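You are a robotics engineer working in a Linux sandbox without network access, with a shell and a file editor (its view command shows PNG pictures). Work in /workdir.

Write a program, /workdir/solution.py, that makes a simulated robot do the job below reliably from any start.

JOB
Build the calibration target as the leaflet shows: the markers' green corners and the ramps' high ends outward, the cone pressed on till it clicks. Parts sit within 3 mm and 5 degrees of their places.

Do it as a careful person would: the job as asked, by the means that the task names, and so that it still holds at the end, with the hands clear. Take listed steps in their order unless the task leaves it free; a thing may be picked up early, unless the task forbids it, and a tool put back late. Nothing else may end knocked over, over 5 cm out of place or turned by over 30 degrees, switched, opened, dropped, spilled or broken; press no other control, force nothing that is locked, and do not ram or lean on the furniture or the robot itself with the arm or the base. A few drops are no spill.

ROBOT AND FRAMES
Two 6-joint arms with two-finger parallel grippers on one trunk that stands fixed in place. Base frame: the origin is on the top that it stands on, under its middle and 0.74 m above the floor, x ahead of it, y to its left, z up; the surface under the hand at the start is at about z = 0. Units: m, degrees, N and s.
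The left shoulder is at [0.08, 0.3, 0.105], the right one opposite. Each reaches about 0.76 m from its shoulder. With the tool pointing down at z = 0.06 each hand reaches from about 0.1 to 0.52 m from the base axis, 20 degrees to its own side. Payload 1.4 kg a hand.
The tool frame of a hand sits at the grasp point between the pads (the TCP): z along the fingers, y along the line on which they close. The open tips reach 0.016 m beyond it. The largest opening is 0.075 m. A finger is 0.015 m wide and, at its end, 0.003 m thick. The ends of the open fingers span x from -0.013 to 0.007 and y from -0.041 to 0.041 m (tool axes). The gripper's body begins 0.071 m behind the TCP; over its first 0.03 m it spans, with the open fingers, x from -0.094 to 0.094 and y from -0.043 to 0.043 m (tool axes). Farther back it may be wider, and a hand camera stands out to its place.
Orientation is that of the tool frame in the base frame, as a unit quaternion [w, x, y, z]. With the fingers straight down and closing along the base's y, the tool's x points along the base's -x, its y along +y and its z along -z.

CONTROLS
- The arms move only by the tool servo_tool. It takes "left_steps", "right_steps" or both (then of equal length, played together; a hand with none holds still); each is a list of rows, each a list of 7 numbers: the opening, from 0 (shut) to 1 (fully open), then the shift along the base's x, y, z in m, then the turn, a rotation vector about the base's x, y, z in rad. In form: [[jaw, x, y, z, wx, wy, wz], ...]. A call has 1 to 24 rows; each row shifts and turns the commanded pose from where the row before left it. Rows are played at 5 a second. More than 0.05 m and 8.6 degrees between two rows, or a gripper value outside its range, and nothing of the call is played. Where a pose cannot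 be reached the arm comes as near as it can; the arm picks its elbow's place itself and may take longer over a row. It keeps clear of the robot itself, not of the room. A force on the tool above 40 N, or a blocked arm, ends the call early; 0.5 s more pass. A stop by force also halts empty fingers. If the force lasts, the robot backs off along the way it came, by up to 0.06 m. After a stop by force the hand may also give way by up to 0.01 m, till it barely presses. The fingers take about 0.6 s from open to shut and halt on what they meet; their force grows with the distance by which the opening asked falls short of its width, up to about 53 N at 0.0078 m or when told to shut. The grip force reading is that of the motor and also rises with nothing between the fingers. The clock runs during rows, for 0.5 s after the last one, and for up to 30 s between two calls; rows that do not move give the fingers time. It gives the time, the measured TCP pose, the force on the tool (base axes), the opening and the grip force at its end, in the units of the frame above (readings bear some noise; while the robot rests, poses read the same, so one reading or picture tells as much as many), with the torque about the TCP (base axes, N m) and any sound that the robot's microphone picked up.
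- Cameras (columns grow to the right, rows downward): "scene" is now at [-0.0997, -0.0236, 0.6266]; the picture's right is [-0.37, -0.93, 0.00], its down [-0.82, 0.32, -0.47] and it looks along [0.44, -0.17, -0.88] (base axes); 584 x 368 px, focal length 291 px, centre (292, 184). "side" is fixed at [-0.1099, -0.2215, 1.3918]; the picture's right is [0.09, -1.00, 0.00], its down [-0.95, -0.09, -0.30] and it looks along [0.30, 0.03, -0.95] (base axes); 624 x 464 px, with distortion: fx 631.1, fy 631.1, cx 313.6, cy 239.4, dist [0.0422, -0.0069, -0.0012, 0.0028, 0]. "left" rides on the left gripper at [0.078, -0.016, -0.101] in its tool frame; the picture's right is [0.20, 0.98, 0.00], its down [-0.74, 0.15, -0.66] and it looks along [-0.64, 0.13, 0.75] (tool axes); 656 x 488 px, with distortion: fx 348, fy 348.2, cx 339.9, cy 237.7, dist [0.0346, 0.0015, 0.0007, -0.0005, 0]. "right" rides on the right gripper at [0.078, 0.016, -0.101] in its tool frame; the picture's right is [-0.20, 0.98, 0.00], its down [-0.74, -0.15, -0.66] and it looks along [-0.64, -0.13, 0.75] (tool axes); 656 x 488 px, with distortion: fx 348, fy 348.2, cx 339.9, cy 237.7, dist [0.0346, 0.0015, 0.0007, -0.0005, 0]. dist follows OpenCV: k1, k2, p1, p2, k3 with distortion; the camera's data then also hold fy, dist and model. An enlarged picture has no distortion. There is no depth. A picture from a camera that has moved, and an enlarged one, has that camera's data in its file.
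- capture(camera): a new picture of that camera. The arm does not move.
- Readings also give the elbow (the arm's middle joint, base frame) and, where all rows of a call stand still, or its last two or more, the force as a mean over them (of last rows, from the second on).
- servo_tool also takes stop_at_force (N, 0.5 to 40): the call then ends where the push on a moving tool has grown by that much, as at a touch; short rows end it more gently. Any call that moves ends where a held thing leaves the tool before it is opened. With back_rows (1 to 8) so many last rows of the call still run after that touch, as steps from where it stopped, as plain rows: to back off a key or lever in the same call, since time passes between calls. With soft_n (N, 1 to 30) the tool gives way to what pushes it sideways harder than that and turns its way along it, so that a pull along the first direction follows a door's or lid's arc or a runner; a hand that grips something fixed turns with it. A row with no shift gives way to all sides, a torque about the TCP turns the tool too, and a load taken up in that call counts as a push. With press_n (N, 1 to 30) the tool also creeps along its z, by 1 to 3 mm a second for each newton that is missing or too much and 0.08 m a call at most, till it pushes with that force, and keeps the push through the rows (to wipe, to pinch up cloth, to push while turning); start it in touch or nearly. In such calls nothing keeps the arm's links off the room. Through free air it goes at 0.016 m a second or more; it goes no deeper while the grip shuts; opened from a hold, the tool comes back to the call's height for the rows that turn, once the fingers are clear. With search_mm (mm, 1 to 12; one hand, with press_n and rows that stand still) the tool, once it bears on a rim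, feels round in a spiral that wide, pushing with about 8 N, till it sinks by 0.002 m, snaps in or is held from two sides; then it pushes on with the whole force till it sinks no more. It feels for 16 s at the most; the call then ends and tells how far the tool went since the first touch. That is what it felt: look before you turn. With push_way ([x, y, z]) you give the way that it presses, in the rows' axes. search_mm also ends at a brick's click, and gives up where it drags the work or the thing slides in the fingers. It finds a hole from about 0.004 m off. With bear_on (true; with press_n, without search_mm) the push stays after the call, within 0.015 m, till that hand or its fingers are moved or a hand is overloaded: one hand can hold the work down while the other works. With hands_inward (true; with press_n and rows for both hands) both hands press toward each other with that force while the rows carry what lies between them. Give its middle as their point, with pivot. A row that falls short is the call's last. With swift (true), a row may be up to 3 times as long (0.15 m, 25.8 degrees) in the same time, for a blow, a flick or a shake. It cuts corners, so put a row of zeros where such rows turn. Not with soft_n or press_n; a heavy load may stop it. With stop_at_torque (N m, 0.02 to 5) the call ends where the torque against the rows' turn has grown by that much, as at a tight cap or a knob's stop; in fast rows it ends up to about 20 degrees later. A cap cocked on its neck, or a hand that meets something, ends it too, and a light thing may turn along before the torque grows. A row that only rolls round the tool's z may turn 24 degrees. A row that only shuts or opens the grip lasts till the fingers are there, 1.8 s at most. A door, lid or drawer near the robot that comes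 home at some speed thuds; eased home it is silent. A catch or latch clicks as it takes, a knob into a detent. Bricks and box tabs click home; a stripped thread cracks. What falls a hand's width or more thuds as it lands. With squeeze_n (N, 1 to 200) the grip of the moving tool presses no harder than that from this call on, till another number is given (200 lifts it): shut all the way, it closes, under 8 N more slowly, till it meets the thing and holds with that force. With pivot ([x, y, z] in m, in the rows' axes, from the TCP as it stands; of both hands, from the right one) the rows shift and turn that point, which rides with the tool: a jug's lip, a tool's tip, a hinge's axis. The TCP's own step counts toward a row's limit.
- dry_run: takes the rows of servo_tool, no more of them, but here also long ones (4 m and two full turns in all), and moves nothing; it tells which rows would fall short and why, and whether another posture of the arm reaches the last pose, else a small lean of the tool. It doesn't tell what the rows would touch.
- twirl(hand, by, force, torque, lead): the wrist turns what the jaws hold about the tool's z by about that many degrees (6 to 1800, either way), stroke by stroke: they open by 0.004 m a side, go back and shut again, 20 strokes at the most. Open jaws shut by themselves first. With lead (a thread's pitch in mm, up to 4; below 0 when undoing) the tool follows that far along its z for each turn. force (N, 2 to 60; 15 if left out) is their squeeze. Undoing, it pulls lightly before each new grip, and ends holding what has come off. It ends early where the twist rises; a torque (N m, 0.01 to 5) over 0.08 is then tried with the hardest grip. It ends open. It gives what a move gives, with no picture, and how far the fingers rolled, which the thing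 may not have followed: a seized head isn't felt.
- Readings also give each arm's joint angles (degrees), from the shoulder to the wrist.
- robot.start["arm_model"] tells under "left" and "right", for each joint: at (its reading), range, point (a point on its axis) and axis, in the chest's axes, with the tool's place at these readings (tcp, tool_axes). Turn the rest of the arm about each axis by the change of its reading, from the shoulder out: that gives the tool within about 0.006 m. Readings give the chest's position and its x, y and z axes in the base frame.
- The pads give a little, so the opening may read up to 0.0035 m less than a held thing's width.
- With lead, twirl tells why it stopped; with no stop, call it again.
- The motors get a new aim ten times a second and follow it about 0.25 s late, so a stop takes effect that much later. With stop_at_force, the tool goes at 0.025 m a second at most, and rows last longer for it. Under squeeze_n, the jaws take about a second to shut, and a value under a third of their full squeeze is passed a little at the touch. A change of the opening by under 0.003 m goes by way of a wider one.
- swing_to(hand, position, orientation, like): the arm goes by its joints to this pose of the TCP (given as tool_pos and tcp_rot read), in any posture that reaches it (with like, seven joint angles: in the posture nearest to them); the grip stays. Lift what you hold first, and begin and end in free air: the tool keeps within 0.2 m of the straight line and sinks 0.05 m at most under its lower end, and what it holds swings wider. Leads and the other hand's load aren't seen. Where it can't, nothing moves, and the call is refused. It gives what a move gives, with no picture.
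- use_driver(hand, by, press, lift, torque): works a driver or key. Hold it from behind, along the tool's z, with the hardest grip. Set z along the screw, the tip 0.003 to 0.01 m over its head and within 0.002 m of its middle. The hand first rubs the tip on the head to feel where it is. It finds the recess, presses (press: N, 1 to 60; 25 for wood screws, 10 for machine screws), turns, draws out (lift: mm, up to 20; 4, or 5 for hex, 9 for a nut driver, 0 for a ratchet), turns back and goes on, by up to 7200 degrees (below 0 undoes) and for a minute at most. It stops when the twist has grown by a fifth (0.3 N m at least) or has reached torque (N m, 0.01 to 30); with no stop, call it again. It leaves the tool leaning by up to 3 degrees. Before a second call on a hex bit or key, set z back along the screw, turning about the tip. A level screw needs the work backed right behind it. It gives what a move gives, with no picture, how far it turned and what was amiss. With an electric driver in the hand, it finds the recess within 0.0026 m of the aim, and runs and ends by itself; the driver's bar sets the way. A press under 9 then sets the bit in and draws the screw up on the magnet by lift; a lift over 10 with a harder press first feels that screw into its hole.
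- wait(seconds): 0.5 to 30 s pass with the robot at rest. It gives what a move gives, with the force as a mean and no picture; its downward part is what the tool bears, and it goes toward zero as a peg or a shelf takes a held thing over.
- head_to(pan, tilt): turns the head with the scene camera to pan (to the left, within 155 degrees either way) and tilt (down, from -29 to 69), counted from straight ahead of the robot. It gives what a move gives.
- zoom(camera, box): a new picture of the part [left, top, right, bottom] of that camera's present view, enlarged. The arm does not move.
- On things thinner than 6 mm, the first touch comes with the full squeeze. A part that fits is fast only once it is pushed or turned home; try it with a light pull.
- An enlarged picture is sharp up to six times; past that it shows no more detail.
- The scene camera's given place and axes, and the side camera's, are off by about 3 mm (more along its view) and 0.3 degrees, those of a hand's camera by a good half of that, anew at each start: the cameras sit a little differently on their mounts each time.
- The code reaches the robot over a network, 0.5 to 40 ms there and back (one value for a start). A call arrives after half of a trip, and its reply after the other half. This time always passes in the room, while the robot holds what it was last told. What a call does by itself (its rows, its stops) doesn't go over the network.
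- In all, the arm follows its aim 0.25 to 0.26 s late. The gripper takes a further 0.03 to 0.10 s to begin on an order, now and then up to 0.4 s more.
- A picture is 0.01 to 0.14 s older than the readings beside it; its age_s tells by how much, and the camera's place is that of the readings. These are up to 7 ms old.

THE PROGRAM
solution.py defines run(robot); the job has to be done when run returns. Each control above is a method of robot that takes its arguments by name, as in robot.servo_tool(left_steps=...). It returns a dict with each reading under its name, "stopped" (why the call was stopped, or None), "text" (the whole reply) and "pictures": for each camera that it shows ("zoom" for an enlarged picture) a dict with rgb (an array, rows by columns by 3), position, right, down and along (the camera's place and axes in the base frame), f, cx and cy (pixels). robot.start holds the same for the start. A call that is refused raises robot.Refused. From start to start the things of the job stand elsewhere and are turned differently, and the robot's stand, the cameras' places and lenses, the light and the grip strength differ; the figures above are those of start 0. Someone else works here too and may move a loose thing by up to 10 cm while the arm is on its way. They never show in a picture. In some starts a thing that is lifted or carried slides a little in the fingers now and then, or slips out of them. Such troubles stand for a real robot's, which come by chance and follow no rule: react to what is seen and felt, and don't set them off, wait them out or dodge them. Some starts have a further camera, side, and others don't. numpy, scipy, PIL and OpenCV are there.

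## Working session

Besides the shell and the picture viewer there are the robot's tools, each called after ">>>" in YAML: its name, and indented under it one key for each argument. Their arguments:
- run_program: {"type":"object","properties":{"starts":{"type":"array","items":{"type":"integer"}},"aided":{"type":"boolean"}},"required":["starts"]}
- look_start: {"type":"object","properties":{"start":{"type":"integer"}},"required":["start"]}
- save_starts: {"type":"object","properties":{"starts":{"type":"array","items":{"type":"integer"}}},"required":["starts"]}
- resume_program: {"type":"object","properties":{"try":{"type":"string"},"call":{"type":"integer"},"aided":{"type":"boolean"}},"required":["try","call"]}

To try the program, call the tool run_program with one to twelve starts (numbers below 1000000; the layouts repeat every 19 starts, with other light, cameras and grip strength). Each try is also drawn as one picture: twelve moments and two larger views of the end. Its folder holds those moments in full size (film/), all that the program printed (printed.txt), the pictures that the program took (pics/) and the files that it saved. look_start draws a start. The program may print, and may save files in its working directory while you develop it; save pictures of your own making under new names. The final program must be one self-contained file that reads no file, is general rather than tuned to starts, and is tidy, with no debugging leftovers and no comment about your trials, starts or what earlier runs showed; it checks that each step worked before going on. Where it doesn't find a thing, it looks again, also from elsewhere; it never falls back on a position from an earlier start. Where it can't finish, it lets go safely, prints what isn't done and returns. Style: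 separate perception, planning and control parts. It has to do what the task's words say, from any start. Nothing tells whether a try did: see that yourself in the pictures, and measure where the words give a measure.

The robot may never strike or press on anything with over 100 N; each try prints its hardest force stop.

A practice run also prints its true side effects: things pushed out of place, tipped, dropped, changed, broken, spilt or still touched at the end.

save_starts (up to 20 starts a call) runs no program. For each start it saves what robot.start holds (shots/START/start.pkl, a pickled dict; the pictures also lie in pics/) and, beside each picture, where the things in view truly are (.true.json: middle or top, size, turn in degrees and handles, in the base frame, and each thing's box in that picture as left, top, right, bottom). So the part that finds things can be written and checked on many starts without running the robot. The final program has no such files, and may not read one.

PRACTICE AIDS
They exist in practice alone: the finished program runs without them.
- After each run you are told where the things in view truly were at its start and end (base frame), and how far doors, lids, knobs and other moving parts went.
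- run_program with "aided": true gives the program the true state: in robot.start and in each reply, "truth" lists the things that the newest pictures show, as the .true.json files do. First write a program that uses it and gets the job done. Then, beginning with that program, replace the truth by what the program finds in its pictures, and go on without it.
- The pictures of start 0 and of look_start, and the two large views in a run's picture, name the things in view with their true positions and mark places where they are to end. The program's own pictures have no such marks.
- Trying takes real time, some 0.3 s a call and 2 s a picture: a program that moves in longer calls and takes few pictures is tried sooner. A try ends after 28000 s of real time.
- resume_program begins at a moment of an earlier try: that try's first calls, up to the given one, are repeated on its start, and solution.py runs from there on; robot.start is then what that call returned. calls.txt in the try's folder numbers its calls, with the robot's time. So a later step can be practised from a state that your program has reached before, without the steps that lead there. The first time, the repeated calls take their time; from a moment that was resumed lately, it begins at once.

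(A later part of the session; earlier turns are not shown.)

```bash
cd /workdir && cat src/30_perception.py src/35_calibration.py
```

```text
# ======================================================================================
# Perception: the shapes' edges and colours are matched to the pictures
# ======================================================================================

HUES = {"red": (-20, 11), "orange": (11, 35), "yellow": (35, 65), "green": (95, 158),
        "teal": (158, 200), "blue": (200, 255)}
DIRECTIONS = 8

# The outcome of a match: the motion found, its covariance, the share of the edges and of the
# colours that the picture confirms, and the share of the outline that was in sight.
Match = namedtuple("Match", "step cov edges colours seen")


def quality(match):
    return match.edges * match.colours * min(1, 0.4 + match.seen)


class View:
    """A picture with the lens and the pose of its camera."""

    def __init__(self, picture):
        self.rgb = picture["rgb"]
        self.image = cv2.GaussianBlur(16 * np.sqrt(self.rgb.astype(np.float32) + 10), (0, 0), 0.8)
        axes = np.c_[picture["right"], picture["down"], picture["along"]]
        self.pose = pose_of(picture["position"], rot(rotvec(axes)))
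        self.focal = np.array([picture["f"], picture.get("fy", picture["f"])])
        self.middle = np.array([picture["cx"], picture["cy"]]) - 0.5
        self.distortion = picture.get("dist")
        self.size = np.array(self.rgb.shape[1::-1])
        self.maps = {}

    @property
    def eye(self):
        return self.pose[:3, 3]

    def scale_at(self, point):
        """Pixels per metre at a point."""
        return self.focal[0] / max((point - self.eye) @ self.pose[:3, 2], 0.05)

    def project(self, points):
        local = (points - self.eye) @ self.pose[:3, :3]
        depth = np.maximum(local[..., 2], 1e-3)
        x, y = local[..., 0] / depth, local[..., 1] / depth
        if self.distortion is not None:
            k1, k2, p1, p2, k3 = self.distortion
            r = np.minimum(x * x + y * y, 2.5)
            gain = 1 + r * (k1 + r * (k2 + r * k3)) + 2 * np.clip(p1 * y + p2 * x, -0.1, 0.1)
            x, y = x * gain + p2 * r, y * gain + p1 * r
        return np.stack([x, y], -1) * self.focal + self.middle

    def contains(self, pixels):
        return ((pixels > 3) & (pixels < self.size - 4)).all(-1)

    def index(self, pixels):
        """Rows and columns of pixels; those outside fall on the border."""
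        whole = np.clip(pixels + 0.5, 0, self.size - 1).astype(np.int32)
        return whole[..., 1], whole[..., 0]

    def flatten(self, contour):
        """Pixels and picture normals of contour samples."""
        pixels = self.project(contour[:, :3])
        along = unit(self.project(contour[:, :3] + 1e-4 * contour[:, 3:]) - pixels)
        return pixels, along[:, ::-1] * [-1, 1]

    def unhidden(self, points, things, margin):
        free = np.ones(len(points), bool)
        for thing in things:
            if free.any():
                free[free] = ~thing.hides(self.eye, points[free], margin)
        return free

    def outline(self, things, others=None):
        """The things' contour samples in sight, and their share of all that face the camera."""
        contour = np.vstack([thing.contour(self.eye) for thing in things])
        contour = contour[self.unhidden(contour[:, :3], things, -0.2 * MM)]
        if others is None:
            return contour, 1.0
        in_sight = self.in_sight(contour[:, :3], others)
        return contour[in_sight], in_sight.mean()

    def in_sight(self, points, others):
        free = self.contains(self.project(points))
        nearer = points + 6 * MM * unit(self.eye - points)
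        free[free] = self.unhidden(nearer[free], others, 0.8 * MM)
        return free

    def swatches(self, things, others=None):
        """Surface points of the things that are in sight, and their colours."""
        samples = np.vstack([thing.placed(thing.kind.swatches) for thing in things])
        colours = np.hstack([thing.kind.colours for thing in things])
        points = samples[:, :3]
        chosen = (unit(self.eye - points) * samples[:, 3:]).sum(1) > 0.3
        chosen[chosen] = self.unhidden(points[chosen], things, -0.2 * MM)
        if others is not None:
            chosen[chosen] = self.in_sight(points[chosen], others)
        return points[chosen], colours[chosen]

    def colour_map(self, colour, slack):
        """Where the picture has this colour within `slack` pixels."""
        if "hsv" not in self.maps:
            self.maps["hsv"] = cv2.cvtColor(cv2.blur(self.rgb, (3, 3)), cv2.COLOR_RGB2HSV)
        if (colour, slack) not in self.maps:
            hue, saturation, value = cv2.split(self.maps["hsv"])
            if colour == "grey":
                found = (saturation < 90) | (value < 40)
            else:
                low, high = HUES[colour]
                found = ((2 * hue.astype(np.int16) - low) % 360 < high - low) & (saturation > 95) & (value > 30)
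            self.maps[colour, slack] = grown(found.astype(np.uint8), slack)
        return self.maps[colour, slack]

    def edge_maps(self, slack, blank=None):
        """For each direction of the normal, how clear an edge lies within `slack` pixels (0 to 255)."""
        if "edges" not in self.maps:
            gx, gy = [cv2.Sobel(self.image, -1, *order, scale=1 / 8) for order in ((1, 0), (0, 1))]
            xx, yy, xy = [cv2.transform(p, np.ones((1, 3))) for p in (gx * gx, gy * gy, gx * gy)]
            slopes = [np.sqrt(np.abs(float(np.cos(a) ** 2) * xx + float(np.sin(a) ** 2) * yy + float(np.sin(2 * a)) * xy))
                      for a in np.arange(DIRECTIONS) * np.pi / DIRECTIONS]
            self.maps["edges"] = []
            for k, slope in enumerate(slopes):
                clear = np.maximum(slope - 1.5 * slopes[k - DIRECTIONS // 2], 0) ** 2
                self.maps["edges"].append((255 * clear / (clear + 16)).astype(np.uint8))
        keep = 1 if blank is None else 1 - blank
        return np.array([cv2.blur(grown(edges * keep, slack), (slack | 1,) * 2) for edges in self.maps["edges"]])

    def edges_near(self, pixels, normals, reach):
        """Offsets along each normal of its four clearest edges, and how clear they are (0 to 1)."""
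        offsets = np.arange(-reach - 2, reach + 3.0)
        across = pixels[:, None] + offsets[:, None] * normals[:, None]
        strips = [np.float32(across + side * (normals[:, ::-1] * [1, -1])[:, None]) for side in (-1.5, 0, 1.5)]
        a, b, c = [cv2.remap(self.image, s, None, cv2.INTER_LINEAR, borderMode=cv2.BORDER_REPLICATE) for s in strips]
        profile = (a + b + c) / 3
        slope = norm(profile[:, 2:] - profile[:, :-2]) / 2
        before, here, after = slope[:, :-2], slope[:, 1:-1], slope[:, 2:]
        strength = np.where((here >= before) & (here > after), np.maximum(here - norm(c - a)[:, 2:-2] / 2, 0), 0)
        peak = np.clip(0.5 * (after - before) / np.maximum(2 * here - before - after, 1e-6), -0.5, 0.5)
        best = np.argsort(-strength, 1)[:, :4]
        strength = np.take_along_axis(strength, best, 1)
        clarity = strength ** 2 / (strength ** 2 + 6) * np.sqrt(strength / (strength[:, :1] + 1e-6))
        return np.take_along_axis(offsets[2:-2] + peak, best, 1), clarity

    def silhouettes(self, things, slack):
        """A mask of the pixels that the things cover."""
        mask = np.zeros(self.rgb.shape[:2], np.uint8)
        for thing in things:
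            for solid in thing.kind.solids:
                pixels = np.clip(self.project(apply(thing.pose, solid.corners)), -2e4, 2e4)
                cv2.fillConvexPoly(mask, cv2.convexHull(np.int32(pixels + 0.5)), 1)
        return grown(mask, slack)


def grown(image, radius):
    """The local maximum within `radius` pixels, with an empty border."""
    result = cv2.dilate(image, np.ones((2 * radius + 1,) * 2, np.uint8))
    result[[0, -1]] = 0
    result[:, [0, -1]] = 0
    return result


def moved(things, step, pivot):
    return [Thing(thing.kind, motion(step, pivot) @ thing.pose, thing.astray) for thing in things]


def colour_agreement(view, points, colours, slack):
    """Share of the points (... x n x 3) that show their colour, averaged over the colours."""
    rows, columns = view.index(view.project(points))
    shares = [view.colour_map(c, slack)[rows[..., colours == c], columns[..., colours == c]].mean(-1)
              for c in np.unique(colours) if (colours == c).sum() > 2]
    return np.mean(shares, 0) if shares else np.ones(points.shape[:-2])


def rough_scores(view, things, others, place, edge_maps, slack):
    """Scores many placings at once; `place` maps points (n x 3) to their copies (m x n x 3)."""
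    contour = thinned(view.outline(things, others)[0], 90)
    if not len(contour):
        return np.zeros(len(place(np.zeros((1, 3)))))
    normals = view.flatten(contour)[1]
    direction = np.round(np.arctan2(normals[:, 1], normals[:, 0]) * DIRECTIONS / np.pi).astype(int) % DIRECTIONS
    rows, columns = view.index(view.project(place(contour[:, :3])))
    points, colours = [thinned(a, 30) for a in view.swatches(things, others)]
    return edge_maps[direction, rows, columns].mean(1) / 255 * colour_agreement(view, place(points), colours, slack // 2)


def refine(view, things, others, pivot, cov, step, slack):
    """Moves the things as one, from `step` on, till their edges lie on the picture's.

    `cov` is the prior of the motion and `slack` how many pixels the start may be off.
    """
    prior = np.linalg.inv(cov)
    for reach in (2 * slack + 4, slack + 4, 4, 3):
        contour, seen = view.outline(moved(things, step, pivot), others)
        if len(contour) < 12:
            return Match(step, cov, 0.0, 0.0, 0.0)
        contour = thinned(contour, 900)
        points = contour[:, :3]
        pixels, normals = view.flatten(contour)
        offsets, clarity = view.edges_near(pixels, normals, reach)
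        rate = np.stack([((view.project(points + 1e-5 * e) - pixels) * normals).sum(1) / 1e-5 for e in np.eye(3)], 1)
        jacobian = np.c_[rate, np.cross(points - pivot - step[:3], rate)]
        change, every = np.zeros(6), np.arange(len(points))
        for blur in np.geomspace(reach / 2, max(reach / 5, 0.9), 6):
            gaps = offsets - (jacobian @ change)[:, None]
            weights = clarity * np.exp(-0.5 * (gaps / blur) ** 2)
            nearest = weights.argmax(1)
            gap, weight = gaps[every, nearest], weights[every, nearest]
            weighted = jacobian.T * weight / (2 * blur) ** 2
            information = weighted @ jacobian + prior
            change += np.linalg.solve(information, weighted @ gap - prior @ (step + change))
        step = np.r_[step[:3] + change[:3], rotvec(rot(change[3:]) @ rot(step[3:]))]
    colours = colour_agreement(view, *view.swatches(moved(things, step, pivot), others), 2)
    return Match(step, np.linalg.inv(information), weight.mean(), float(colours), seen)


def locate(view, things, others, pivot, cov, tries=4):
    """The motion, of prior covariance `cov`, that best lays the things on the picture."""
    steps = np.random.default_rng(0).standard_normal((1000 * tries, 6)) @ (1.2 * np.linalg.cholesky(cov)).T
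    turns = Rotation.from_rotvec(steps[:, 3:]).as_matrix()

    def place(points, count=None):
        return (points - pivot) @ turns[:count].transpose(0, 2, 1) + pivot + steps[:count, None, :3]

    points = thinned(view.outline(things, others)[0], 40)[:, :3]
    if len(points) < 12:
        return Match(np.zeros(6), cov, 0.0, 0.0, 0.0)
    slack = int(np.clip(np.median(norm(view.project(place(points, 50)) - view.project(points))) / 6, 1, 6))
    scores = rough_scores(view, things, others, place, view.edge_maps(slack), slack)
    starts = [np.zeros(6), *steps[np.argsort(-scores)[:tries]]]
    prior = np.linalg.inv(cov)
    matches = [refine(view, things, others, pivot, cov, start, slack) for start in starts]
    best = max(matches, key=lambda m: m.edges * m.colours - 0.002 * m.step @ prior @ m.step)
    return refine(view, things, others, pivot, cov, best.step, 1)


def sliding(distance, turn, astray=False):
    """Covariance of a thing that may have slid and turned on what it stands on; `astray`, also tipped."""
    rise, tip = (distance, 2 * turn) if astray else (0.01 * MM, 0.005 * DEG)
    return spread([distance, distance, rise], [tip, tip, turn])


def settle(view, thing, others, distance):
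    """The thing where the picture shows it, having slid by about `distance`, and the match."""
    match = locate(view, [thing], others, thing.centre, sliding(distance, distance / thing.kind.radius), 2)
    return moved([thing], match.step, thing.centre)[0], match


def ground_heights(xy, supports):
    heights = np.zeros(len(xy))
    for support in supports:
        heights = np.maximum(heights, support.kind.solids[0].top(xy, support.pose))
    return heights


def search(view, kind, region, supports, others, count=1, astray=False):
    """Looks all over a region (x and y ranges) for a thing that stands upright or, `astray`, lies anyhow.

    It may lie on the table or on one of the `supports`; the `others` are known already and may
    hide it. Gives (thing, match) for the best places, best first.
    """
    spacing = max(2.5 * MM, kind.radius / 22)
    xy = np.stack(np.meshgrid(*[np.arange(*span, spacing) for span in region]), -1).reshape(-1, 2)
    spots = np.c_[xy, ground_heights(xy, supports)]
    spots = spots[view.contains(view.project(spots))]
    if not len(spots):
        return []
    scale = view.scale_at(spots.mean(0))
    slack = int(np.clip(round(0.6 * spacing * scale), 1, 8))
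    blank = view.silhouettes(others, 1)
    for support in supports:
        for pixel in view.project(view.outline([support], [])[0][:, :3]):
            cv2.circle(blank, np.int32(pixel + 0.5).tolist(), int(2 * MM * scale), 1, -1)
    edge_maps = view.edge_maps(slack, blank)
    hues = [colour for colour in np.unique(kind.colours) if colour in HUES]
    clues = view.colour_map(hues[0], 0) * (1 - blank) if hues else np.uint8(edge_maps.max(0) > 110)
    spots = spots[grown(clues, int(kind.radius * scale))[view.index(view.project(spots))] > 0]

    cells = np.unique(np.floor(spots[:, :2] / max(0.1, 2 * kind.radius)), axis=0, return_inverse=True)[1].ravel()
    candidates = []
    for cell, rest in itertools.product(np.unique(cells), [np.eye(4)] + (kind.rests(1) if astray else [])):
        group = spots[cells == cell]
        middle = group.mean(0)
        span = min(kind.heading, kind.symmetry / 2) if abs(rest[2, 2]) > 0.999 else np.pi
        for yaw in np.arange(-span, span + 1e-6, min(10 * DEG, 1.5 * spacing / kind.radius)):
            pose = pose_of(middle, rot(EZ * yaw)) @ rest
            scores = rough_scores(view, [Thing(kind, pose)], None,
                                  lambda points: points + (group - middle)[:, None], edge_maps, slack)
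            for _ in range(count + 1):
                k = scores.argmax()
                candidates.append((scores[k], Thing(kind, shifted(pose, group[k] - middle), astray)))
                scores[norm(group - group[k]) < 4 * spacing] = 0

    found, tried = [], []
    for score, thing in sorted(candidates, key=lambda c: -c[0]):
        if score < 0.1 or len(tried) >= 5 * count + (60 if astray else 5):
            break
        if sum(norm(thing.centre - centre) < 4 * spacing for centre in tried) < (16 if astray else 4):
            tried.append(thing.centre)
            freedom = sliding(3 * spacing, 10 * DEG) + sliding(2 * MM, 4 * DEG, astray)
            match = refine(view, [thing], supports + others, thing.centre, freedom, np.zeros(6), slack)
            found.append((moved([thing], match.step, thing.centre)[0], match))
    distinct = []
    for thing, match in sorted(found, key=lambda f: -quality(f[1])):
        if all(norm(thing.centre - other.centre) > 20 * MM for other, _ in distinct):
            distinct.append((thing, match))
    return distinct


class HeadCamera:
    """The scene camera, with its pose corrected on the base plate."""

    def __init__(self, robot):
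        self.robot = robot
        self.correction = np.eye(4)
        self.whole = None

    def turn_to(self, point):
        self.correction = np.eye(4)
        sight = point - self.robot.start["pictures"]["scene"]["position"]
        self.robot.head_to(pan=float(np.arctan2(sight[1], sight[0]) / DEG),
                           tilt=float(min(68, np.arctan2(-sight[2], norm(sight[:2])) / DEG)))

    def overview(self):
        self.whole = self.robot.capture(camera="scene")["pictures"]["scene"]
        return self.corrected(self.whole)

    def corrected(self, picture):
        view = View(picture)
        view.pose = view.pose @ self.correction
        return view

    def level_on(self, view, plate, others):
        """Corrects the camera, and the view, so that the plate lies flat on the table."""
        lever = np.eye(6)
        lever[:3, 3:] = np.cross(plate.centre - view.eye, np.eye(3))
        mount = lever @ spread(4 * MM, 0.3 * DEG) @ lever.T
        total = mount + sliding(6 * MM, DEG)
        match = refine(view, [plate], others, plate.centre, total, np.zeros(6), 2)
        levelled = motion(-mount @ np.linalg.solve(total, match.step), plate.centre) @ view.pose
        self.correction = self.correction @ inverse(view.pose) @ levelled
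        view.pose = levelled

    def look(self, points, detail):
        """A view of the points with `detail` metres to a pixel, joined from enlarged pictures."""
        whole = self.corrected(self.whole)
        pixels = whole.project(points)
        zoom = np.clip(1 / (detail * whole.scale_at(points.mean(0))), 1.2, 6)
        tile = whole.size / zoom
        low = np.clip(np.minimum(pixels.min(0), (pixels.min(0) + pixels.max(0) - tile) / 2), 0, whole.size - tile)
        high = np.clip(pixels.max(0), low + tile, whole.size)
        width, height = np.int32((high - low) * zoom)
        joined = np.zeros((height, width, 3), np.uint8)
        middle = (whole.middle + 0.5 - low) * zoom
        counts = np.ceil((high - low - tile) / (0.97 * tile) - 1e-6).astype(int) + 1
        for corner in itertools.product(*map(np.linspace, low, high - tile, counts)):
            piece = self.robot.zoom(camera="scene", box=np.r_[corner, corner + tile].tolist())["pictures"]["zoom"]
            gain = whole.focal[0] * zoom / piece["f"]
            offset = middle - 0.5 - gain * (np.array([piece["cx"], piece["cy"]]) - 0.5)
            warped = cv2.warpAffine(piece["rgb"], np.c_[gain * np.eye(2), offset], (width, height),
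                                    flags=cv2.INTER_CUBIC, borderMode=cv2.BORDER_REPLICATE)
            left, top = np.int32((corner - low) * zoom * 1.005)
            joined[top:, left:] = warped[top:, left:]
        return self.corrected({**piece, "rgb": joined, "f": whole.focal[0] * zoom, "cx": middle[0], "cy": middle[1]})
class Calibration:
    """Where a hand truly is at given joint angles: a Kalman filter on the arm's errors.

    Its state holds the joints' offsets, their sag under gravity, the arm's shift against the
    bench, the hand's offset on the wrist, and what is left over near the present posture.
    """

    OFFSETS, SAG, SHIFT, HAND, LOCAL = slice(0, 6), slice(6, 12), slice(12, 15), slice(15, 21), slice(21, 27)
    DEVIATIONS = np.r_[[2.2 * DEG] * 6, np.array([0.1, 5, 5, 12, 12, 0.1]) * DEG, [9 * MM] * 3,
                       [2 * MM] * 3, [0.3 * DEG] * 3, [1.2 * MM] * 3, [0.25 * DEG] * 3]

    def __init__(self, kinematics):
        self.kinematics = kinematics
        self.state, self.cov = np.zeros(27), np.diag(self.DEVIATIONS ** 2)
        self.fingers = np.eye(4)        # the fingers against their nominal place before the camera

    def sagging(self, angles, state):
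        tool, points, axes = self.kinematics.chain(angles)
        weight = (tool[..., None, :3, 3] + points[..., 5:, :]) / 2
        return state[self.OFFSETS] + state[self.SAG] * np.cross(weight - points, axes)[..., 2]

    def ends(self, state):
        """The errors at the base and at the hand."""
        hand, local = state[self.HAND], state[self.LOCAL]
        return state[self.SHIFT] + local[:3], pose_of(hand[:3], rot(hand[3:] + local[3:])) @ self.fingers

    def tool(self, angles, state=None):
        state = self.state if state is None else state
        shift, hand = self.ends(state)
        return shifted(self.kinematics.chain(angles + self.sagging(angles, state))[0] @ hand, shift)

    def solve(self, tools):
        shift, hand = self.ends(self.state)
        angles = true = self.kinematics.solve(shifted(tools, -shift) @ inverse(hand))
        for _ in range(3):
            angles = true - self.sagging(angles, self.state)
        return angles

    def forget(self, turn):
        """Lets the local error fade as the joints turn."""
        kept = np.ones(27)
        kept[self.LOCAL] = np.exp(-norm(turn) / (60 * DEG))
        self.state = kept * self.state
        self.cov = np.outer(kept, kept) * self.cov + np.diag((1 - kept ** 2) * self.DEVIATIONS ** 2)

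    def sensitivity(self, angles, pivot):
        """How the state moves a point that rides with the hand (6 x 27)."""
        tool = self.tool(angles)
        rider = inverse(tool) @ pose_of(pivot)
        return np.array([step_between(tool @ rider, self.tool(angles, self.state + change) @ rider) / 1e-5
                         for change in 1e-5 * np.eye(27)]).T

    def sight(self, angles, view, things, others, looseness, least):
        """Finds things in a hand camera's view, and learns from where they appear.

        `looseness` is the covariance of their own pose. Gives the things as they lie, or None
        if the match has less than the `least` quality.
        """
        pivot = things[0].centre
        rate = self.sensitivity(angles, pivot)
        total = rate @ self.cov @ rate.T + looseness
        match = locate(view, things, others, pivot, total, 12 if np.trace(total[:3, :3]) > (12 * MM) ** 2 else 3)
        note_match(view, things, others, pivot, match, total)  #D
        if quality(match) < least:
            return None
        surprise = np.linalg.solve(total, match.step)
        gain = self.cov @ rate.T @ np.linalg.inv(total)
        self.state = self.state - self.cov @ rate.T @ surprise
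        self.cov = self.cov - gain @ (total - match.cov) @ gain.T
        return moved(things, looseness @ surprise, pivot)
```

```bash
cd /workdir && cat src/37_bench.py src/40_planning.py; cat dev/devwrap.py; cat dev/sub.py
```

```text
class Trouble(Exception):
    """A step did not work out; the bench has to be looked at anew."""


WORK_AREA = (0.12, 0.62), (-0.7, 0.3)
WIDE_AREA = (-0.04, 0.72), (-0.8, 0.42)
FOUND = 0.5             # the least quality of a match that counts as a find


def area_points(region, height=0.03):
    return np.array(list(itertools.product(*region, (0, height))))


def misplacement(thing, pose):
    """How far a thing is from a pose: the distance and the angle."""
    step = step_between(pose, thing.pose)
    angle = norm(step[3:]) if thing.kind.symmetry else angle_between(pose[:3, 2], thing.pose[:3, 2])
    return norm(step[:3]), angle


def lies_at(thing, pose, distance=2.2 * MM, angle=4 * DEG):
    return all(np.less(misplacement(thing, pose), (distance, angle)))


class Bench:
    """What is known of the things on the table, as the head camera finds them."""

    def __init__(self, robot):
        self.camera = HeadCamera(robot)
        self.plate, self.trays, self.easels = None, [], []
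        self.parts = []         # those that are neither seated nor in a hand
        self.seated = {}
        self.mirages = []       # finds that a closer look did not bear out

    @property
    def supports(self):
        return [self.plate] + self.trays if self.plate else []

    def things(self, *left_out):
        everything = self.supports + self.easels + self.parts + list(self.seated.values())
        return [thing for thing in everything if thing not in left_out]

    def pose_in(self, seat):
        return self.plate.pose @ seat.on_plate

    def open_seats(self):
        return [seat for step in STEPS for seat in step if seat not in self.seated]

    def missing(self, kind, arms):
        return PART_KINDS.count(kind) - sum(thing.kind is kind for thing in self.things() + arms)

    def find_fixtures(self, view, whole, arms):
        """Finds the plate, the leaflet's easel and the trays."""
        def find(source, kind, region, known):
            found = search(source, kind, region, [], known)
            note("search", kind.name, [(t.pose[:3, 3], quality(m)) for t, m in found[:2]])  #D
            return [thing for thing, match in found[:1] if quality(match) > FOUND]

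        for plate, _ in [] if self.plate else search(view, PLATE, WORK_AREA, [], arms)[:1]:
            self.camera.level_on(view, plate, arms)
            plate, match = settle(view, plate, arms, 3 * MM)
            note("plate quality", quality(match))  #D
            self.plate, whole.pose = plate if quality(match) > FOUND else None, view.pose
        if not self.plate:
            raise Trouble("the base plate is not in sight")
        self.easels = find(whole, LEAFLET, ((0.3, 0.7), (-0.6, 0.3)), arms + [self.plate]) or self.easels
        for kind in TRAYS:
            if all(tray.kind is not kind for tray in self.trays):
                self.trays += find(view, kind, WORK_AREA, arms + self.supports + self.easels)

    def check_parts(self, view, arms):
        """Forgets the parts that are no longer where they were."""
        for seat, part in list(self.seated.items()):
            covered = any(other.lies_over(seat) for other in self.seated)
            found, match = settle(view, part, self.things(part) + arms, 1.5 * MM)
            note("seated?", seat.name, quality(match), match.seen, np.divide(misplacement(found, self.pose_in(seat)), (MM, DEG)))  #D
            if not covered and (quality(match) < 0.8 * FOUND or not lies_at(found, self.pose_in(seat))):
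                del self.seated[seat]
                self.parts.append(Thing(part.kind, found.pose, astray=True))
        checked = [settle(view, part, self.things(part) + arms, 2 * MM) for part in self.parts]
        self.parts = [part for part, match in checked if quality(match) > FOUND]

    def find_parts(self, view, arms, region, astray):
        """Searches a view for the parts that are missing."""
        for kind in SEARCH_ORDER:
            if (missing := self.missing(kind, arms)) > 0:
                found = search(view, kind, region, self.supports, self.things(*self.supports) + arms, missing, astray)
                note("search", kind.name, astray, [(t.pose[:3, 3], t.pose[2, :3], quality(m)) for t, m in found[:missing + 1]])  #D
                self.parts += [thing for thing, match in found if quality(match) > FOUND and not self.is_mirage(thing)][:missing]

    def is_mirage(self, thing):
        return sum(other.kind is thing.kind and lies_at(thing, other.pose, 10 * MM, 20 * DEG) for other in self.mirages) > 1

    def survey(self, arms):
        """Looks over the bench; `arms` are the things of the robot that hide parts of it."""
        if not self.plate:
            self.camera.turn_to(area_points(WORK_AREA).mean(0))
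        whole = self.camera.overview()
        view = self.camera.look(area_points(WORK_AREA), 0.75 * MM)
        self.find_fixtures(view, whole, arms)
        self.check_parts(view, arms)
        self.find_parts(view, arms, WORK_AREA, astray=False)
        self.find_parts(view, arms, WIDE_AREA, astray=True)
        note_view(view, self.things(), "survey")  #D
        note_bench(self)  #D
# ======================================================================================
# Planning: grasps, and paths that keep clear of the things
# ======================================================================================

YAWS = np.arange(0, 360, 15) * DEG
TILTS = np.arange(-70, 71, 5) * DEG
GAP = 6 * MM            # between an open finger and the part
HOVER = 35 * MM         # how far above its goal a hand stops to look
REGRASP = 8             # the cost of putting a part down on its way

# How an arm takes a part; `grasp` is the tool's pose in the part's frame.
Plan = namedtuple("Plan", "cost arm part width grasp")


class Terrain:
    """The things as a map of heights; whatever clears it can also rise straight up."""

    CELL, CORNER, SIZE = 2 * MM, np.array([-0.35, -0.95]), np.array([600, 900])
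    MARGINS = np.array([2, 4, 8, 12, 20]) * MM

    def __init__(self, things):
        heights = np.zeros(self.SIZE, np.float32)
        for thing in things:
            for solid in thing.kind.solids:
                rows, columns = self.cells(apply(thing.pose, solid.corners))
                window = np.s_[rows.min():rows.max() + 1, columns.min():columns.max() + 1]
                xy = np.moveaxis(np.mgrid[window], 0, -1) * self.CELL + self.CORNER
                heights[window] = np.maximum(heights[window], solid.top(xy, thing.pose))
        self.layers = [cv2.dilate(heights, cv2.getStructuringElement(cv2.MORPH_ELLIPSE, (size, size)))
                       for size in 2 * np.int32(self.MARGINS / self.CELL + 0.5) + 1]

    def cells(self, points):
        index = np.clip((points[..., :2] - self.CORNER) / self.CELL + 0.5, 0, self.SIZE - 1).astype(np.int32)
        return index[..., 0], index[..., 1]

    def room_around(self, points):
        """How far the table is free around points."""
        return self.CELL * cv2.distanceTransform(np.uint8(self.layers[0] == 0), cv2.DIST_L2, 5)[self.cells(points)]

    def clearance(self, tools, points, landing=False):
        """For each tool pose, how many of the margins its points keep.

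        When `landing`, the fingertips need no margin beneath them.
        """
        share = np.clip((TIP - 3 * MM - points[:, 2]) / (80 * MM), 0, 1) if landing else 1
        placed = points @ tools[:, :3, :3].transpose(0, 2, 1) + tools[:, None, :3, 3]
        cells = self.cells(placed)
        return sum((placed[..., 2] >= layer[cells] + margin * share).all(1)
                   for layer, margin in zip(self.layers, self.MARGINS))


@functools.lru_cache(None)
def grasps_for(grip):
    """Tool poses in a part's frame for all tilts and yaws, and what each costs by itself."""
    reach = np.minimum((abs(grip.height - grip.floor) - 6.5 * MM * np.abs(np.sin(TILTS))) / np.cos(TILTS), 12 * MM)
    contact = np.c_[-reach / 5, 0 * reach, TIP - reach]
    turns = rot(EX * np.pi * (grip.floor > grip.height)) @ rot(YAWS[:, None] * EZ) @ rot(-TILTS[:, None, None] * EY) @ DOWN
    poses = pose_of(grip.height * EZ - (turns @ contact[:, None, :, None])[..., 0], turns)
    allowed = np.isin(np.round(YAWS / DEG), grip.yaws) if grip.yaws else np.ones(len(YAWS), bool)
    return poses, np.where((reach > 0.5 * MM)[:, None] & allowed, (TILTS[:, None] / (28 * DEG)) ** 2, np.inf)


def landing_costs(arm, terrain, tools, width, rise, costs):
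    """Adds to the costs of tool poses how cramped the arm is there, and `rise` above them."""
    angles = arm.model.solve(np.stack([tools, shifted(tools, rise * EZ)]))
    room = arm.kinematics.room(angles).min(0) / DEG
    costs = costs + np.interp(room, [0, 2.5, 5, 10, 20, 40], [25, 4, 1.8, 0.7, 0.25, 0], left=np.inf)
    costs = costs + np.where(np.abs(tools[..., 2, 1]) < 0.3, 0.2 * angles[0, ..., 5] ** 2 + 40 * tools[..., 2, 1] ** 2, np.inf)
    usable = np.isfinite(costs)
    kept = terrain.clearance(tools[usable], arm.shape.points(width + 2 * GAP), landing=True)
    costs[usable] += np.array([np.inf, 16, 6, 2, 0.6, 0])[kept]
    return costs


def stops_for(kind, goal, terrain):
    """Poses in which a part can be put down to be taken anew: on the free table, or turned in its seat."""
    rests = [pose_of(rotation=rot(yaw * EZ)) @ rest for rest in kind.rests(12)[:1 if kind in DISCS else None]
             for yaw in (YAWS[::2] if kind.symmetry or rest[2, 2] < 0.99 else [0])]
    spots = np.array(list(itertools.product(np.arange(0.15, 0.46, 0.03), np.arange(-0.6, 0.25, 0.03), [0])))
    spots = spots[terrain.room_around(spots) > kind.radius + 25 * MM]
    stops = [shifted(rest, spot) for rest in rests
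             for spot in scattered(spots, 40 if rest[2, 2] > 0.99 and not kind.symmetry else 400 // max(len(rests), 40) + 2)]
    return stops + [goal @ pose_of(rotation=rot(yaw * EZ)) for yaw in YAWS[6::6] if kind.symmetry]


def scattered(points, count):
    """So many of the points, spread evenly over the area that they cover."""
    centres = kmeans2(points, thinned(points, count), minit="matrix")[0] if len(points) > count else points
    return [points[norm(points - centre).argmin()] for centre in centres]


class Route:
    """The ways for a part to get to its goal: directly, or put down and taken anew at stops."""

    def __init__(self, terrains, kind, goal, stops=()):
        self.terrains, self.kind, self.poses = terrains, kind, [goal, *stops]
        self.rises = [kind.depth + 15 * MM] + [HOVER] * len(stops)
        self.setting = {}
        for arm, grip in itertools.product(terrains, kind.holds):
            costs = np.array([self.costs(arm, grip, pose, rise) for pose, rise in zip(self.poses, self.rises)])
            self.setting[arm, grip] = costs if kind.symmetry else costs.min(2, keepdims=True)
        self.remaining = np.r_[0, np.full(len(stops), np.inf)]
        for costs in list(self.setting.values()) * 3:
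            self.remaining = np.minimum(self.remaining, (costs + self.onward(costs)).min((1, 2)) + REGRASP)

    def costs(self, arm, grip, pose, rise):
        grasps, costs = grasps_for(grip)
        tools, costs = pose @ grasps, costs.copy()
        costs[(tools[..., 2, 2] > -0.3) | (np.abs(tools[..., 2, 1]) > 0.3)] = np.inf
        usable = np.isfinite(costs)
        if usable.any():
            costs[usable] = landing_costs(arm, self.terrains[arm], tools[usable], grip.width, rise, costs[usable])
        return costs

    def onward(self, costs):
        """For each grasp, the cost of the cheapest way on from holding the part so."""
        return (costs + self.remaining[:, None, None]).min(0)

    def taking(self, part):
        """The plan for taking the part as it lies."""
        plans = []
        for (arm, grip), setting in self.setting.items():
            totals = (self.costs(arm, grip, part.pose, HOVER) + self.onward(setting)).ravel()
            plans.append(Plan(totals.min(), arm, part, grip.width, grasps_for(grip)[0].reshape(-1, 4, 4)[totals.argmin()]))
        return min(plans, key=lambda plan: plan.cost)

    def landing(self, arm):
        """Where an arm best sets down the part as it lies in its fingers: the cost and the pose."""
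        spins = pose_of(rotation=rot(YAWS[:1 if self.kind.symmetry else None, None] * EZ))
        options = []
        for pose, rise, remaining in zip(self.poses, self.rises, self.remaining):
            tools = shifted(pose @ spins @ inverse(arm.held.pose), 3 * MM * EZ)
            costs = landing_costs(arm, self.terrains[arm], tools, arm.width - GAP, rise - 10 * MM, remaining)
            options.append((costs.min(), pose @ spins[costs.argmin()]))
        return min(options, key=lambda option: option[0])


def ladder(arm, terrain, points, tool):
    """Joint angles that raise the tool rung by rung, leaning it outward where the wrist needs that."""
    rises, leans = np.arange(0, 0.26, 0.01), np.arange(0, 60, 1.5) * DEG
    outward = np.cross(unit((tool[:3, 3] - arm.kinematics.base) * [1, 1, 0]), EZ)
    tools = pose_of(tool[:3, 3] + rises[:, None, None] * EZ, rot(leans[:, None] * outward) @ tool[:3, :3])
    angles = arm.model.solve(tools)
    usable = arm.kinematics.room(angles) > 2 * DEG
    usable[0, 0] = True
    chosen = np.arange(len(rises)), usable.argmax(1)
    kept = terrain.clearance(tools[chosen], points)
    fine = usable.any(1) & ((kept >= min(3, kept[0])) | (chosen[1] == 0))
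    return angles[chosen][np.logical_and.accumulate(fine)]


def between(start, end, spacing=2 * DEG):
    return np.linspace(start, end, int(np.abs(end - start).max() / spacing) + 2)


def travel_path(arm, terrain, points, goal):
    """Joint angles that take the hand up, across at the lowest safe height, and down to a goal."""
    start = arm.tool
    up, down = [ladder(arm, terrain, points, tool) for tool in (start, goal)]
    drawn_in = np.array([0, -5, 95, 65, 90, 0]) * DEG
    options = []
    for height in np.arange(min(start[2, 3], goal[2, 3]), 0.3, 0.01):
        a, b = [rungs[:1 + max(0, round((height - tool[2, 3]) / 0.01))] for rungs, tool in ((up, start), (down, goal))]
        for detour in (0, 0.5, 1):
            vias = [q + detour * (drawn_in - q) * [0, 1, 1, 1, 1, 0] for q in np.linspace(a[-1], b[-1], 6)[[1, 4]]]
            across = np.vstack([between(p, q) for p, q in zip([a[-1], *vias], [*vias, b[-1]])])
            kept = terrain.clearance(arm.model.tool(across), points).min()
            options.append((kept, np.vstack([a, across, b[::-1]])))
            if kept == len(Terrain.MARGINS):
                note("path height", height, "detour", detour)  #D
                return options[-1][1]
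    kept, path = max(options, key=lambda option: option[0])
    note("path is tight", kept)  #D
    if kept < 2:
        raise Trouble("there is no free path for the hand")
    return path
# ---- development wrapper
import time as _time, pickle as _pickle, traceback as _tb, os as _os
UNITS = np.r_[[MM]*3, [DEG]*3]
_S = dict(n=0, t=0, truth=None, log=None, k=0, bench=None, t0=_time.time(), moves=[], fixes=[], world=np.eye(4), views=[])
def _fmt(a):
    if isinstance(a, (float, np.floating)): return f"{a:.4f}".rstrip('0') if abs(a) < 0.7 else f"{a:.2f}"
    if isinstance(a, np.ndarray) and a.ndim == 1 and len(a) == 6: return '[' + ' '.join(f"{x:.2f}" for x in a) + ']'
    if isinstance(a, (np.ndarray, list, tuple)): return '[' + ' '.join(_fmt(x) for x in a) + ']'
    return str(a)
def note(*a):
    if _S['log'] is None: _S['log'] = open('log.txt', 'w')
    _S['log'].write(f"{_S['n']} {_S['t']:.0f}s " + ' '.join(_fmt(x) for x in a) + '\n'); _S['log'].flush()
def _draw(view, things, im, col, others=None):
    c = view.outline(things, others)[0]
    p = np.round(view.project(c[:, :3])).astype(int); p = p[view.contains(p)]
    im[p[:, 1], p[:, 0]] = col
def note_view(view, things, tag):
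    im = np.ascontiguousarray(view.rgb[..., ::-1])
    cv2.imwrite(f"s{_S['n']:04d}.png", im)
    _S.setdefault('surveys', []).append(dict(n=_S['n'], pose=view.pose, focal=view.focal, middle=view.middle, dist=view.distortion, things=_pack(things), truth=_S['truth']))
    if things: _draw(view, things, im, (0, 255, 0))
    cv2.imwrite(f"v{_S['n']:04d}_{tag}.jpg", im, [cv2.IMWRITE_JPEG_QUALITY, 88, cv2.IMWRITE_JPEG_SAMPLING_FACTOR, cv2.IMWRITE_JPEG_SAMPLING_FACTOR_444])
def _pack(ts): return [(t.kind.name if t.kind.name != 'finger' else 'finger%d' % (1 if t.kind is FINGERS[1] else -1), t.pose) for t in ts if t.kind.name != 'arm']
def note_match(view, things, others, pivot, match, cov, axes=np.eye(3)):
    A = np.kron(np.eye(2), axes)
    note('  see', things[0].kind.name, len(things), 'step', A.T @ match.step / UNITS, 'sd0', np.round(np.sqrt(np.trace(cov[:3, :3])) / MM, 1), 'sd', np.sqrt(np.diag(A.T @ match.cov @ A)) / UNITS, f"e{match.edges:.2f} c{match.colours:.2f} s{match.seen:.2f}")
    _S['views'].append(dict(n=getattr(view, 'n', _S['n']), pose=view.pose, focal=view.focal, middle=view.middle, dist=view.distortion, things=_pack(things), others=_pack(others), pivot=pivot, cov=cov, match=tuple(match)))
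def note_rest(arm, view):
    view.n = _S['n']
    e = step_between(arm.kinematics.chain(arm.motors)[0] @ arm.mount, view.pose) / UNITS
    if norm(e[:3]) > 0.8: note('  not at rest', e)
    _S['fixes'].append(dict(n=_S['n'], side=arm.side, motors=arm.motors, angles=arm.angles, given=view.pose, truth=_S['truth'], width=arm.width))
def note_move(arm, path, d):
    lag = arm.kinematics.solve(arm.command) - arm.motors
    e = step_between(arm.model.tool(path[-1]), arm.tool) / UNITS
    note('    move', np.round(norm(step_between(*arm.model.tool(path[[0, -1]]))[:3]) / MM, 1), 'err', e, 'dq', (arm.angles - path[-1]) / DEG, ''.join('-0+'[int(x) + 1] for x in d))
    _S['moves'].append(dict(n=_S['n'], side=arm.side, start=path[0], goal=path[-1], d=d, lag=lag, motors=arm.motors, bias=arm.friction.bias, band=arm.friction.band))
def note_wrench(arm):
    _S.setdefault('wrench', []).append(dict(n=_S['n'], side=arm.side, motors=arm.motors, lag=arm.kinematics.solve(arm.command) - arm.motors, F=np.r_[arm.reply[arm.side + '_contact_force'], arm.reply[arm.side + '_torque']], width=arm.width))
def note_bench(b):
    _S['bench'] = b; _S['world'] = pose_of([0.285, -0.2, 0]) @ inverse(b.plate.pose)
    for t in b.things(*b.seated.values()): note('thing', t.kind.name, (_S['world'] @ t.pose)[:3, 3], np.round(rotvec((_S['world'] @ t.pose)[:3, :3]) / DEG, 1))
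    note('plate', b.plate.pose[:3, 3], rotvec(b.plate.pose[:3, :3]) / DEG)
def note_truth(arm):
    if not _S['truth'] or not arm.held: return
    t = Thing(arm.held.kind, _S['world'] @ arm.load().pose)
    c = [x for x in _S['truth'] if norm(np.array(x['centre']) - t.centre) < 0.02]
    if c:
        x = min(c, key=lambda x: norm(np.array(x['centre']) - t.centre))
        note('  TRUTH', x['name'], 'mine-true', np.round((t.centre - x['centre']) / MM, 1), 'tilt', x.get('tilt'), np.round(angle_between(t.pose[:3, 2], EZ) / DEG, 1), 'yaw', x.get('yaw'), np.round(np.arctan2(-t.pose[1, 0], -t.pose[0, 0]) / DEG, 1), x['centre'])
def note_plan(p, seat):
    tool = p.part.pose @ p.grasp
    note('PLAN', getattr(seat, 'name', seat), p.arm.side, 'cost', p.cost, 'from', p.part.pose[:3, 3], 'tilt', round(np.arcsin(-p.grasp[2, 0]) / DEG), 'q', p.arm.model.solve(tool) / DEG, 'real', round(_time.time() - _S['t0']))
class _Rec:
    def __init__(s, r): s.r = r; s.start = r.start; s.Refused = r.Refused
    def __getattr__(s, name):
        def call(**k):
            _S['n'] += 1
            r = getattr(s.r, name)(**k)
            _S['t'] = r.get('time', _S['t']); _S['truth'] = r.get('truth', _S['truth'])
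            extra = {a: b for a, b in r.items() if not (a.startswith(('left_', 'right_', 'chest', 'head')) or 'joints allow' in a or a in ('text', 'time', 'truth', 'pictures')) and b}
            if extra and name not in ('capture', 'zoom'): note('REPLY', extra)
            return r
        return call
_run = run
def run(robot):
    try: _run(_Rec(robot))
    except BaseException:
        note(_tb.format_exc()); print(_tb.format_exc()[-300:])
    note('END real', round(_time.time() - _S['t0']), 'cpu', round(_time.process_time()))
    _pickle.dump({**{k: _S[k] for k in ('moves', 'fixes', 'world', 'views', 'wrench', 'surveys') if k in _S}, 'start': {k: v for k, v in robot.start.items() if k != 'pictures'}}, open('log.pkl', 'wb'))
def sub(f,a,b):
    import glob
    f=glob.glob(f'/workdir/src/{f}*')[0] if not '/' in f else f
    s=open(f).read();assert s.count(a)==1,(s.count(a),a);open(f,'w').write(s.replace(a,b))
def between(f,a,b,new):
    import glob
    f=glob.glob(f'/workdir/src/{f}*')[0] if not '/' in f else f
    s=open(f).read();assert s.count(a)==1,(s.count(a),a);i=s.index(a);j=s.index(b,i+1) if b else len(s);open(f,'w').write(s[:i]+new+s[j:])
```

```bash
cd /workdir && ls runs | tail -15; for s in 0 1 2 3 4 5 6 7 8 9 10 11; do echo "== $s: $(grep -c PLAN runs/009_start$s/log.txt) plans, left $(grep PLAN runs/009_start$s/log.txt | grep -c left); presses $(grep -c ' press ' runs/009_start$s/log.txt); set False $(grep -c 'set False' runs/009_start$s/log.txt); $(grep END runs/009_start$s/log.txt)"; grep -E ' press |snap' runs/009_start$s/log.txt | cut -c1-110; done
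```

```text
007_start0
008_start0
008_start21
009_start0
009_start1
009_start10
009_start11
009_start2
009_start3
009_start4
009_start5
009_start6
009_start7
009_start8
009_start9
== 0: 22 plans, left 3; presses 0; set False 21; 1630 1495s END real 3585 cpu 443
164 230s REPLY {'heard': 'snap'}
== 1: 16 plans, left 3; presses 0; set False 4; 1709 1510s END real 3738 cpu 475
190 267s REPLY {'heard': 'snap'}
220 303s REPLY {'heard': 'snap'}
== 2: 24 plans, left 2; presses 0; set False 1; 667 792s END real 1894 cpu 236
175 234s REPLY {'heard': 'snap'}
== 3: 17 plans, left 3; presses 1; set False 21; 1463 1345s END real 3374 cpu 458
181 242s REPLY {'heard': 'snap'}
207 273s REPLY {'heard': 'snap'}
207 273s press [-0.44 0.16 0.22 -0.08 -0.07 -0.00] [1.10 1.30 8.30]
== 4: 15 plans, left 3; presses 2; set False 20; 1260 1256s END real 3242 cpu 457
198 254s press [-0.98 0.28 -1.31 0.69 0.53 -0.00] [1.40 -5.40 4.40]
199 254s REPLY {'heard': 'snap'}
199 254s press [-0.22 -0.88 -0.19 0.32 0.34 -0.00] [0.80 -3.50 1.10]
== 5: 15 plans, left 2; presses 0; set False 7; 1583 1538s END real 3664 cpu 502
156 228s REPLY {'heard': 'snap'}
== 6: 16 plans, left 3; presses 0; set False 11; 1575 1451s END real 3651 cpu 467
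193 260s REPLY {'heard': 'snap'}
== 7: 14 plans, left 3; presses 0; set False 0; 712 912s END real 2292 cpu 284
160 229s REPLY {'heard': 'snap'}
== 8: 14 plans, left 3; presses 0; set False 2; 763 924s END real 2390 cpu 285
189 244s REPLY {'heard': 'snap'}
== 9: 23 plans, left 4; presses 0; set False 0; 764 936s END real 2334 cpu 284
189 252s REPLY {'heard': 'snap'}
== 10: 14 plans, left 3; presses 0; set False 27; 1286 1226s END real 3091 cpu 425
181 242s REPLY {'heard': 'snap'}
== 11: 14 plans, left 3; presses 0; set False 47; 1407 1270s END real 3305 cpu 430
167 231s REPLY {'heard': 'snap'}
```

```bash
cd /workdir && for s in 0 1 2 3 4 5 6 7 8 9 10 11; do echo "== $s: $(grep released runs/009_start$s/log.txt | sed 's/.*released //' | head -18 | awk '{gsub(/[\[\]]/,""); printf "%.1f/%.1f ", $1, $2}')"; done; grep -h 'REPLY' runs/009_start*/log.txt | sed 's/^[0-9]* [0-9]*s //' | cut -c1-150 | sort | uniq -c
```

```text
== 0: 0.2/0.3 0.7/0.3 0.4/0.6 0.2/1.5 1.6/0.5 0.5/0.2 0.5/1.2 0.2/0.2 0.3/0.2 0.4/0.9 0.2/0.1 3.9/0.8 0.8/1.1 0.6/1.2 0.6/0.8 0.5/1.3 0.7/1.0 0.6/0.8 
== 1: 0.6/0.3 0.7/0.3 0.4/0.6 0.3/1.5 2.5/1.5 1.5/0.3 0.7/0.4 0.7/1.5 0.3/0.2 0.8/0.1 0.7/1.6 0.3/0.3 
== 2: 0.3/0.2 0.4/0.2 0.4/0.2 0.5/0.9 0.9/1.4 0.5/0.3 0.3/0.5 0.2/0.1 0.6/0.1 0.5/0.8 0.3/0.2 4.1/5.5 0.5/1.4 0.4/0.4 0.6/0.4 1.2/0.5 0.7/0.5 0.5/0.6 
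== 3: 0.2/0.3 0.6/0.2 0.3/0.4 0.7/1.5 2.2/0.2 1.4/0.5 0.3/0.4 0.6/1.1 0.2/0.1 0.3/0.1 0.7/1.1 0.3/0.3 3.3/2.4 
== 4: 0.4/0.2 0.7/0.4 0.6/0.8 0.5/1.8 1.4/0.9 0.3/0.5 0.6/1.8 0.4/0.2 0.6/0.3 0.6/1.5 0.3/0.1 3.2/4.3 
== 5: 0.3/0.3 0.5/0.3 0.5/0.6 0.5/1.4 1.2/0.6 0.8/0.3 0.7/1.3 0.5/0.3 0.5/0.1 0.7/1.0 0.4/0.3 
== 6: 0.3/0.3 0.7/0.3 0.7/0.4 0.7/1.4 1.8/0.6 0.4/0.3 0.4/0.9 0.3/0.1 0.3/0.2 0.6/0.6 0.4/0.2 4.2/3.2 
== 7: 0.5/0.2 0.6/0.3 0.7/0.6 0.8/1.3 1.9/0.6 0.3/0.2 0.4/1.0 0.3/0.2 0.9/0.1 0.9/1.1 0.3/0.2 
== 8: 0.3/0.3 0.3/0.4 0.6/0.6 0.3/1.4 1.9/0.9 0.7/0.2 0.5/0.8 0.3/0.1 0.5/0.2 0.3/0.9 0.3/0.2 
== 9: 0.3/0.3 0.5/0.3 0.6/0.4 0.6/1.3 1.3/0.4 0.5/0.3 0.4/1.1 0.3/0.1 0.2/0.0 0.7/0.7 0.2/0.0 2.0/6.1 0.5/1.6 0.5/0.6 0.6/1.0 0.3/0.9 0.5/0.9 0.8/0.9 
== 10: 0.3/0.5 0.5/0.4 0.6/1.2 0.4/2.4 1.8/1.3 0.3/0.3 0.5/1.0 0.1/0.2 0.4/0.1 0.8/1.0 0.7/0.2 
== 11: 0.8/0.2 0.6/0.2 0.9/1.2 0.5/1.9 1.3/0.5 1.1/0.4 0.8/1.4 0.3/0.2 0.8/0.5 0.7/1.6 0.6/0.1 
      3 REPLY {'heard': 'pop'}
     14 REPLY {'heard': 'snap'}
      1 REPLY {'stopped': 'stopped in row 9 (right hand): the force on the tool passed its limit at 40 N (the readings are from after the stop); the commanded
    130 REPLY {'stops so far': '1, the hardest at 40 N'}
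```

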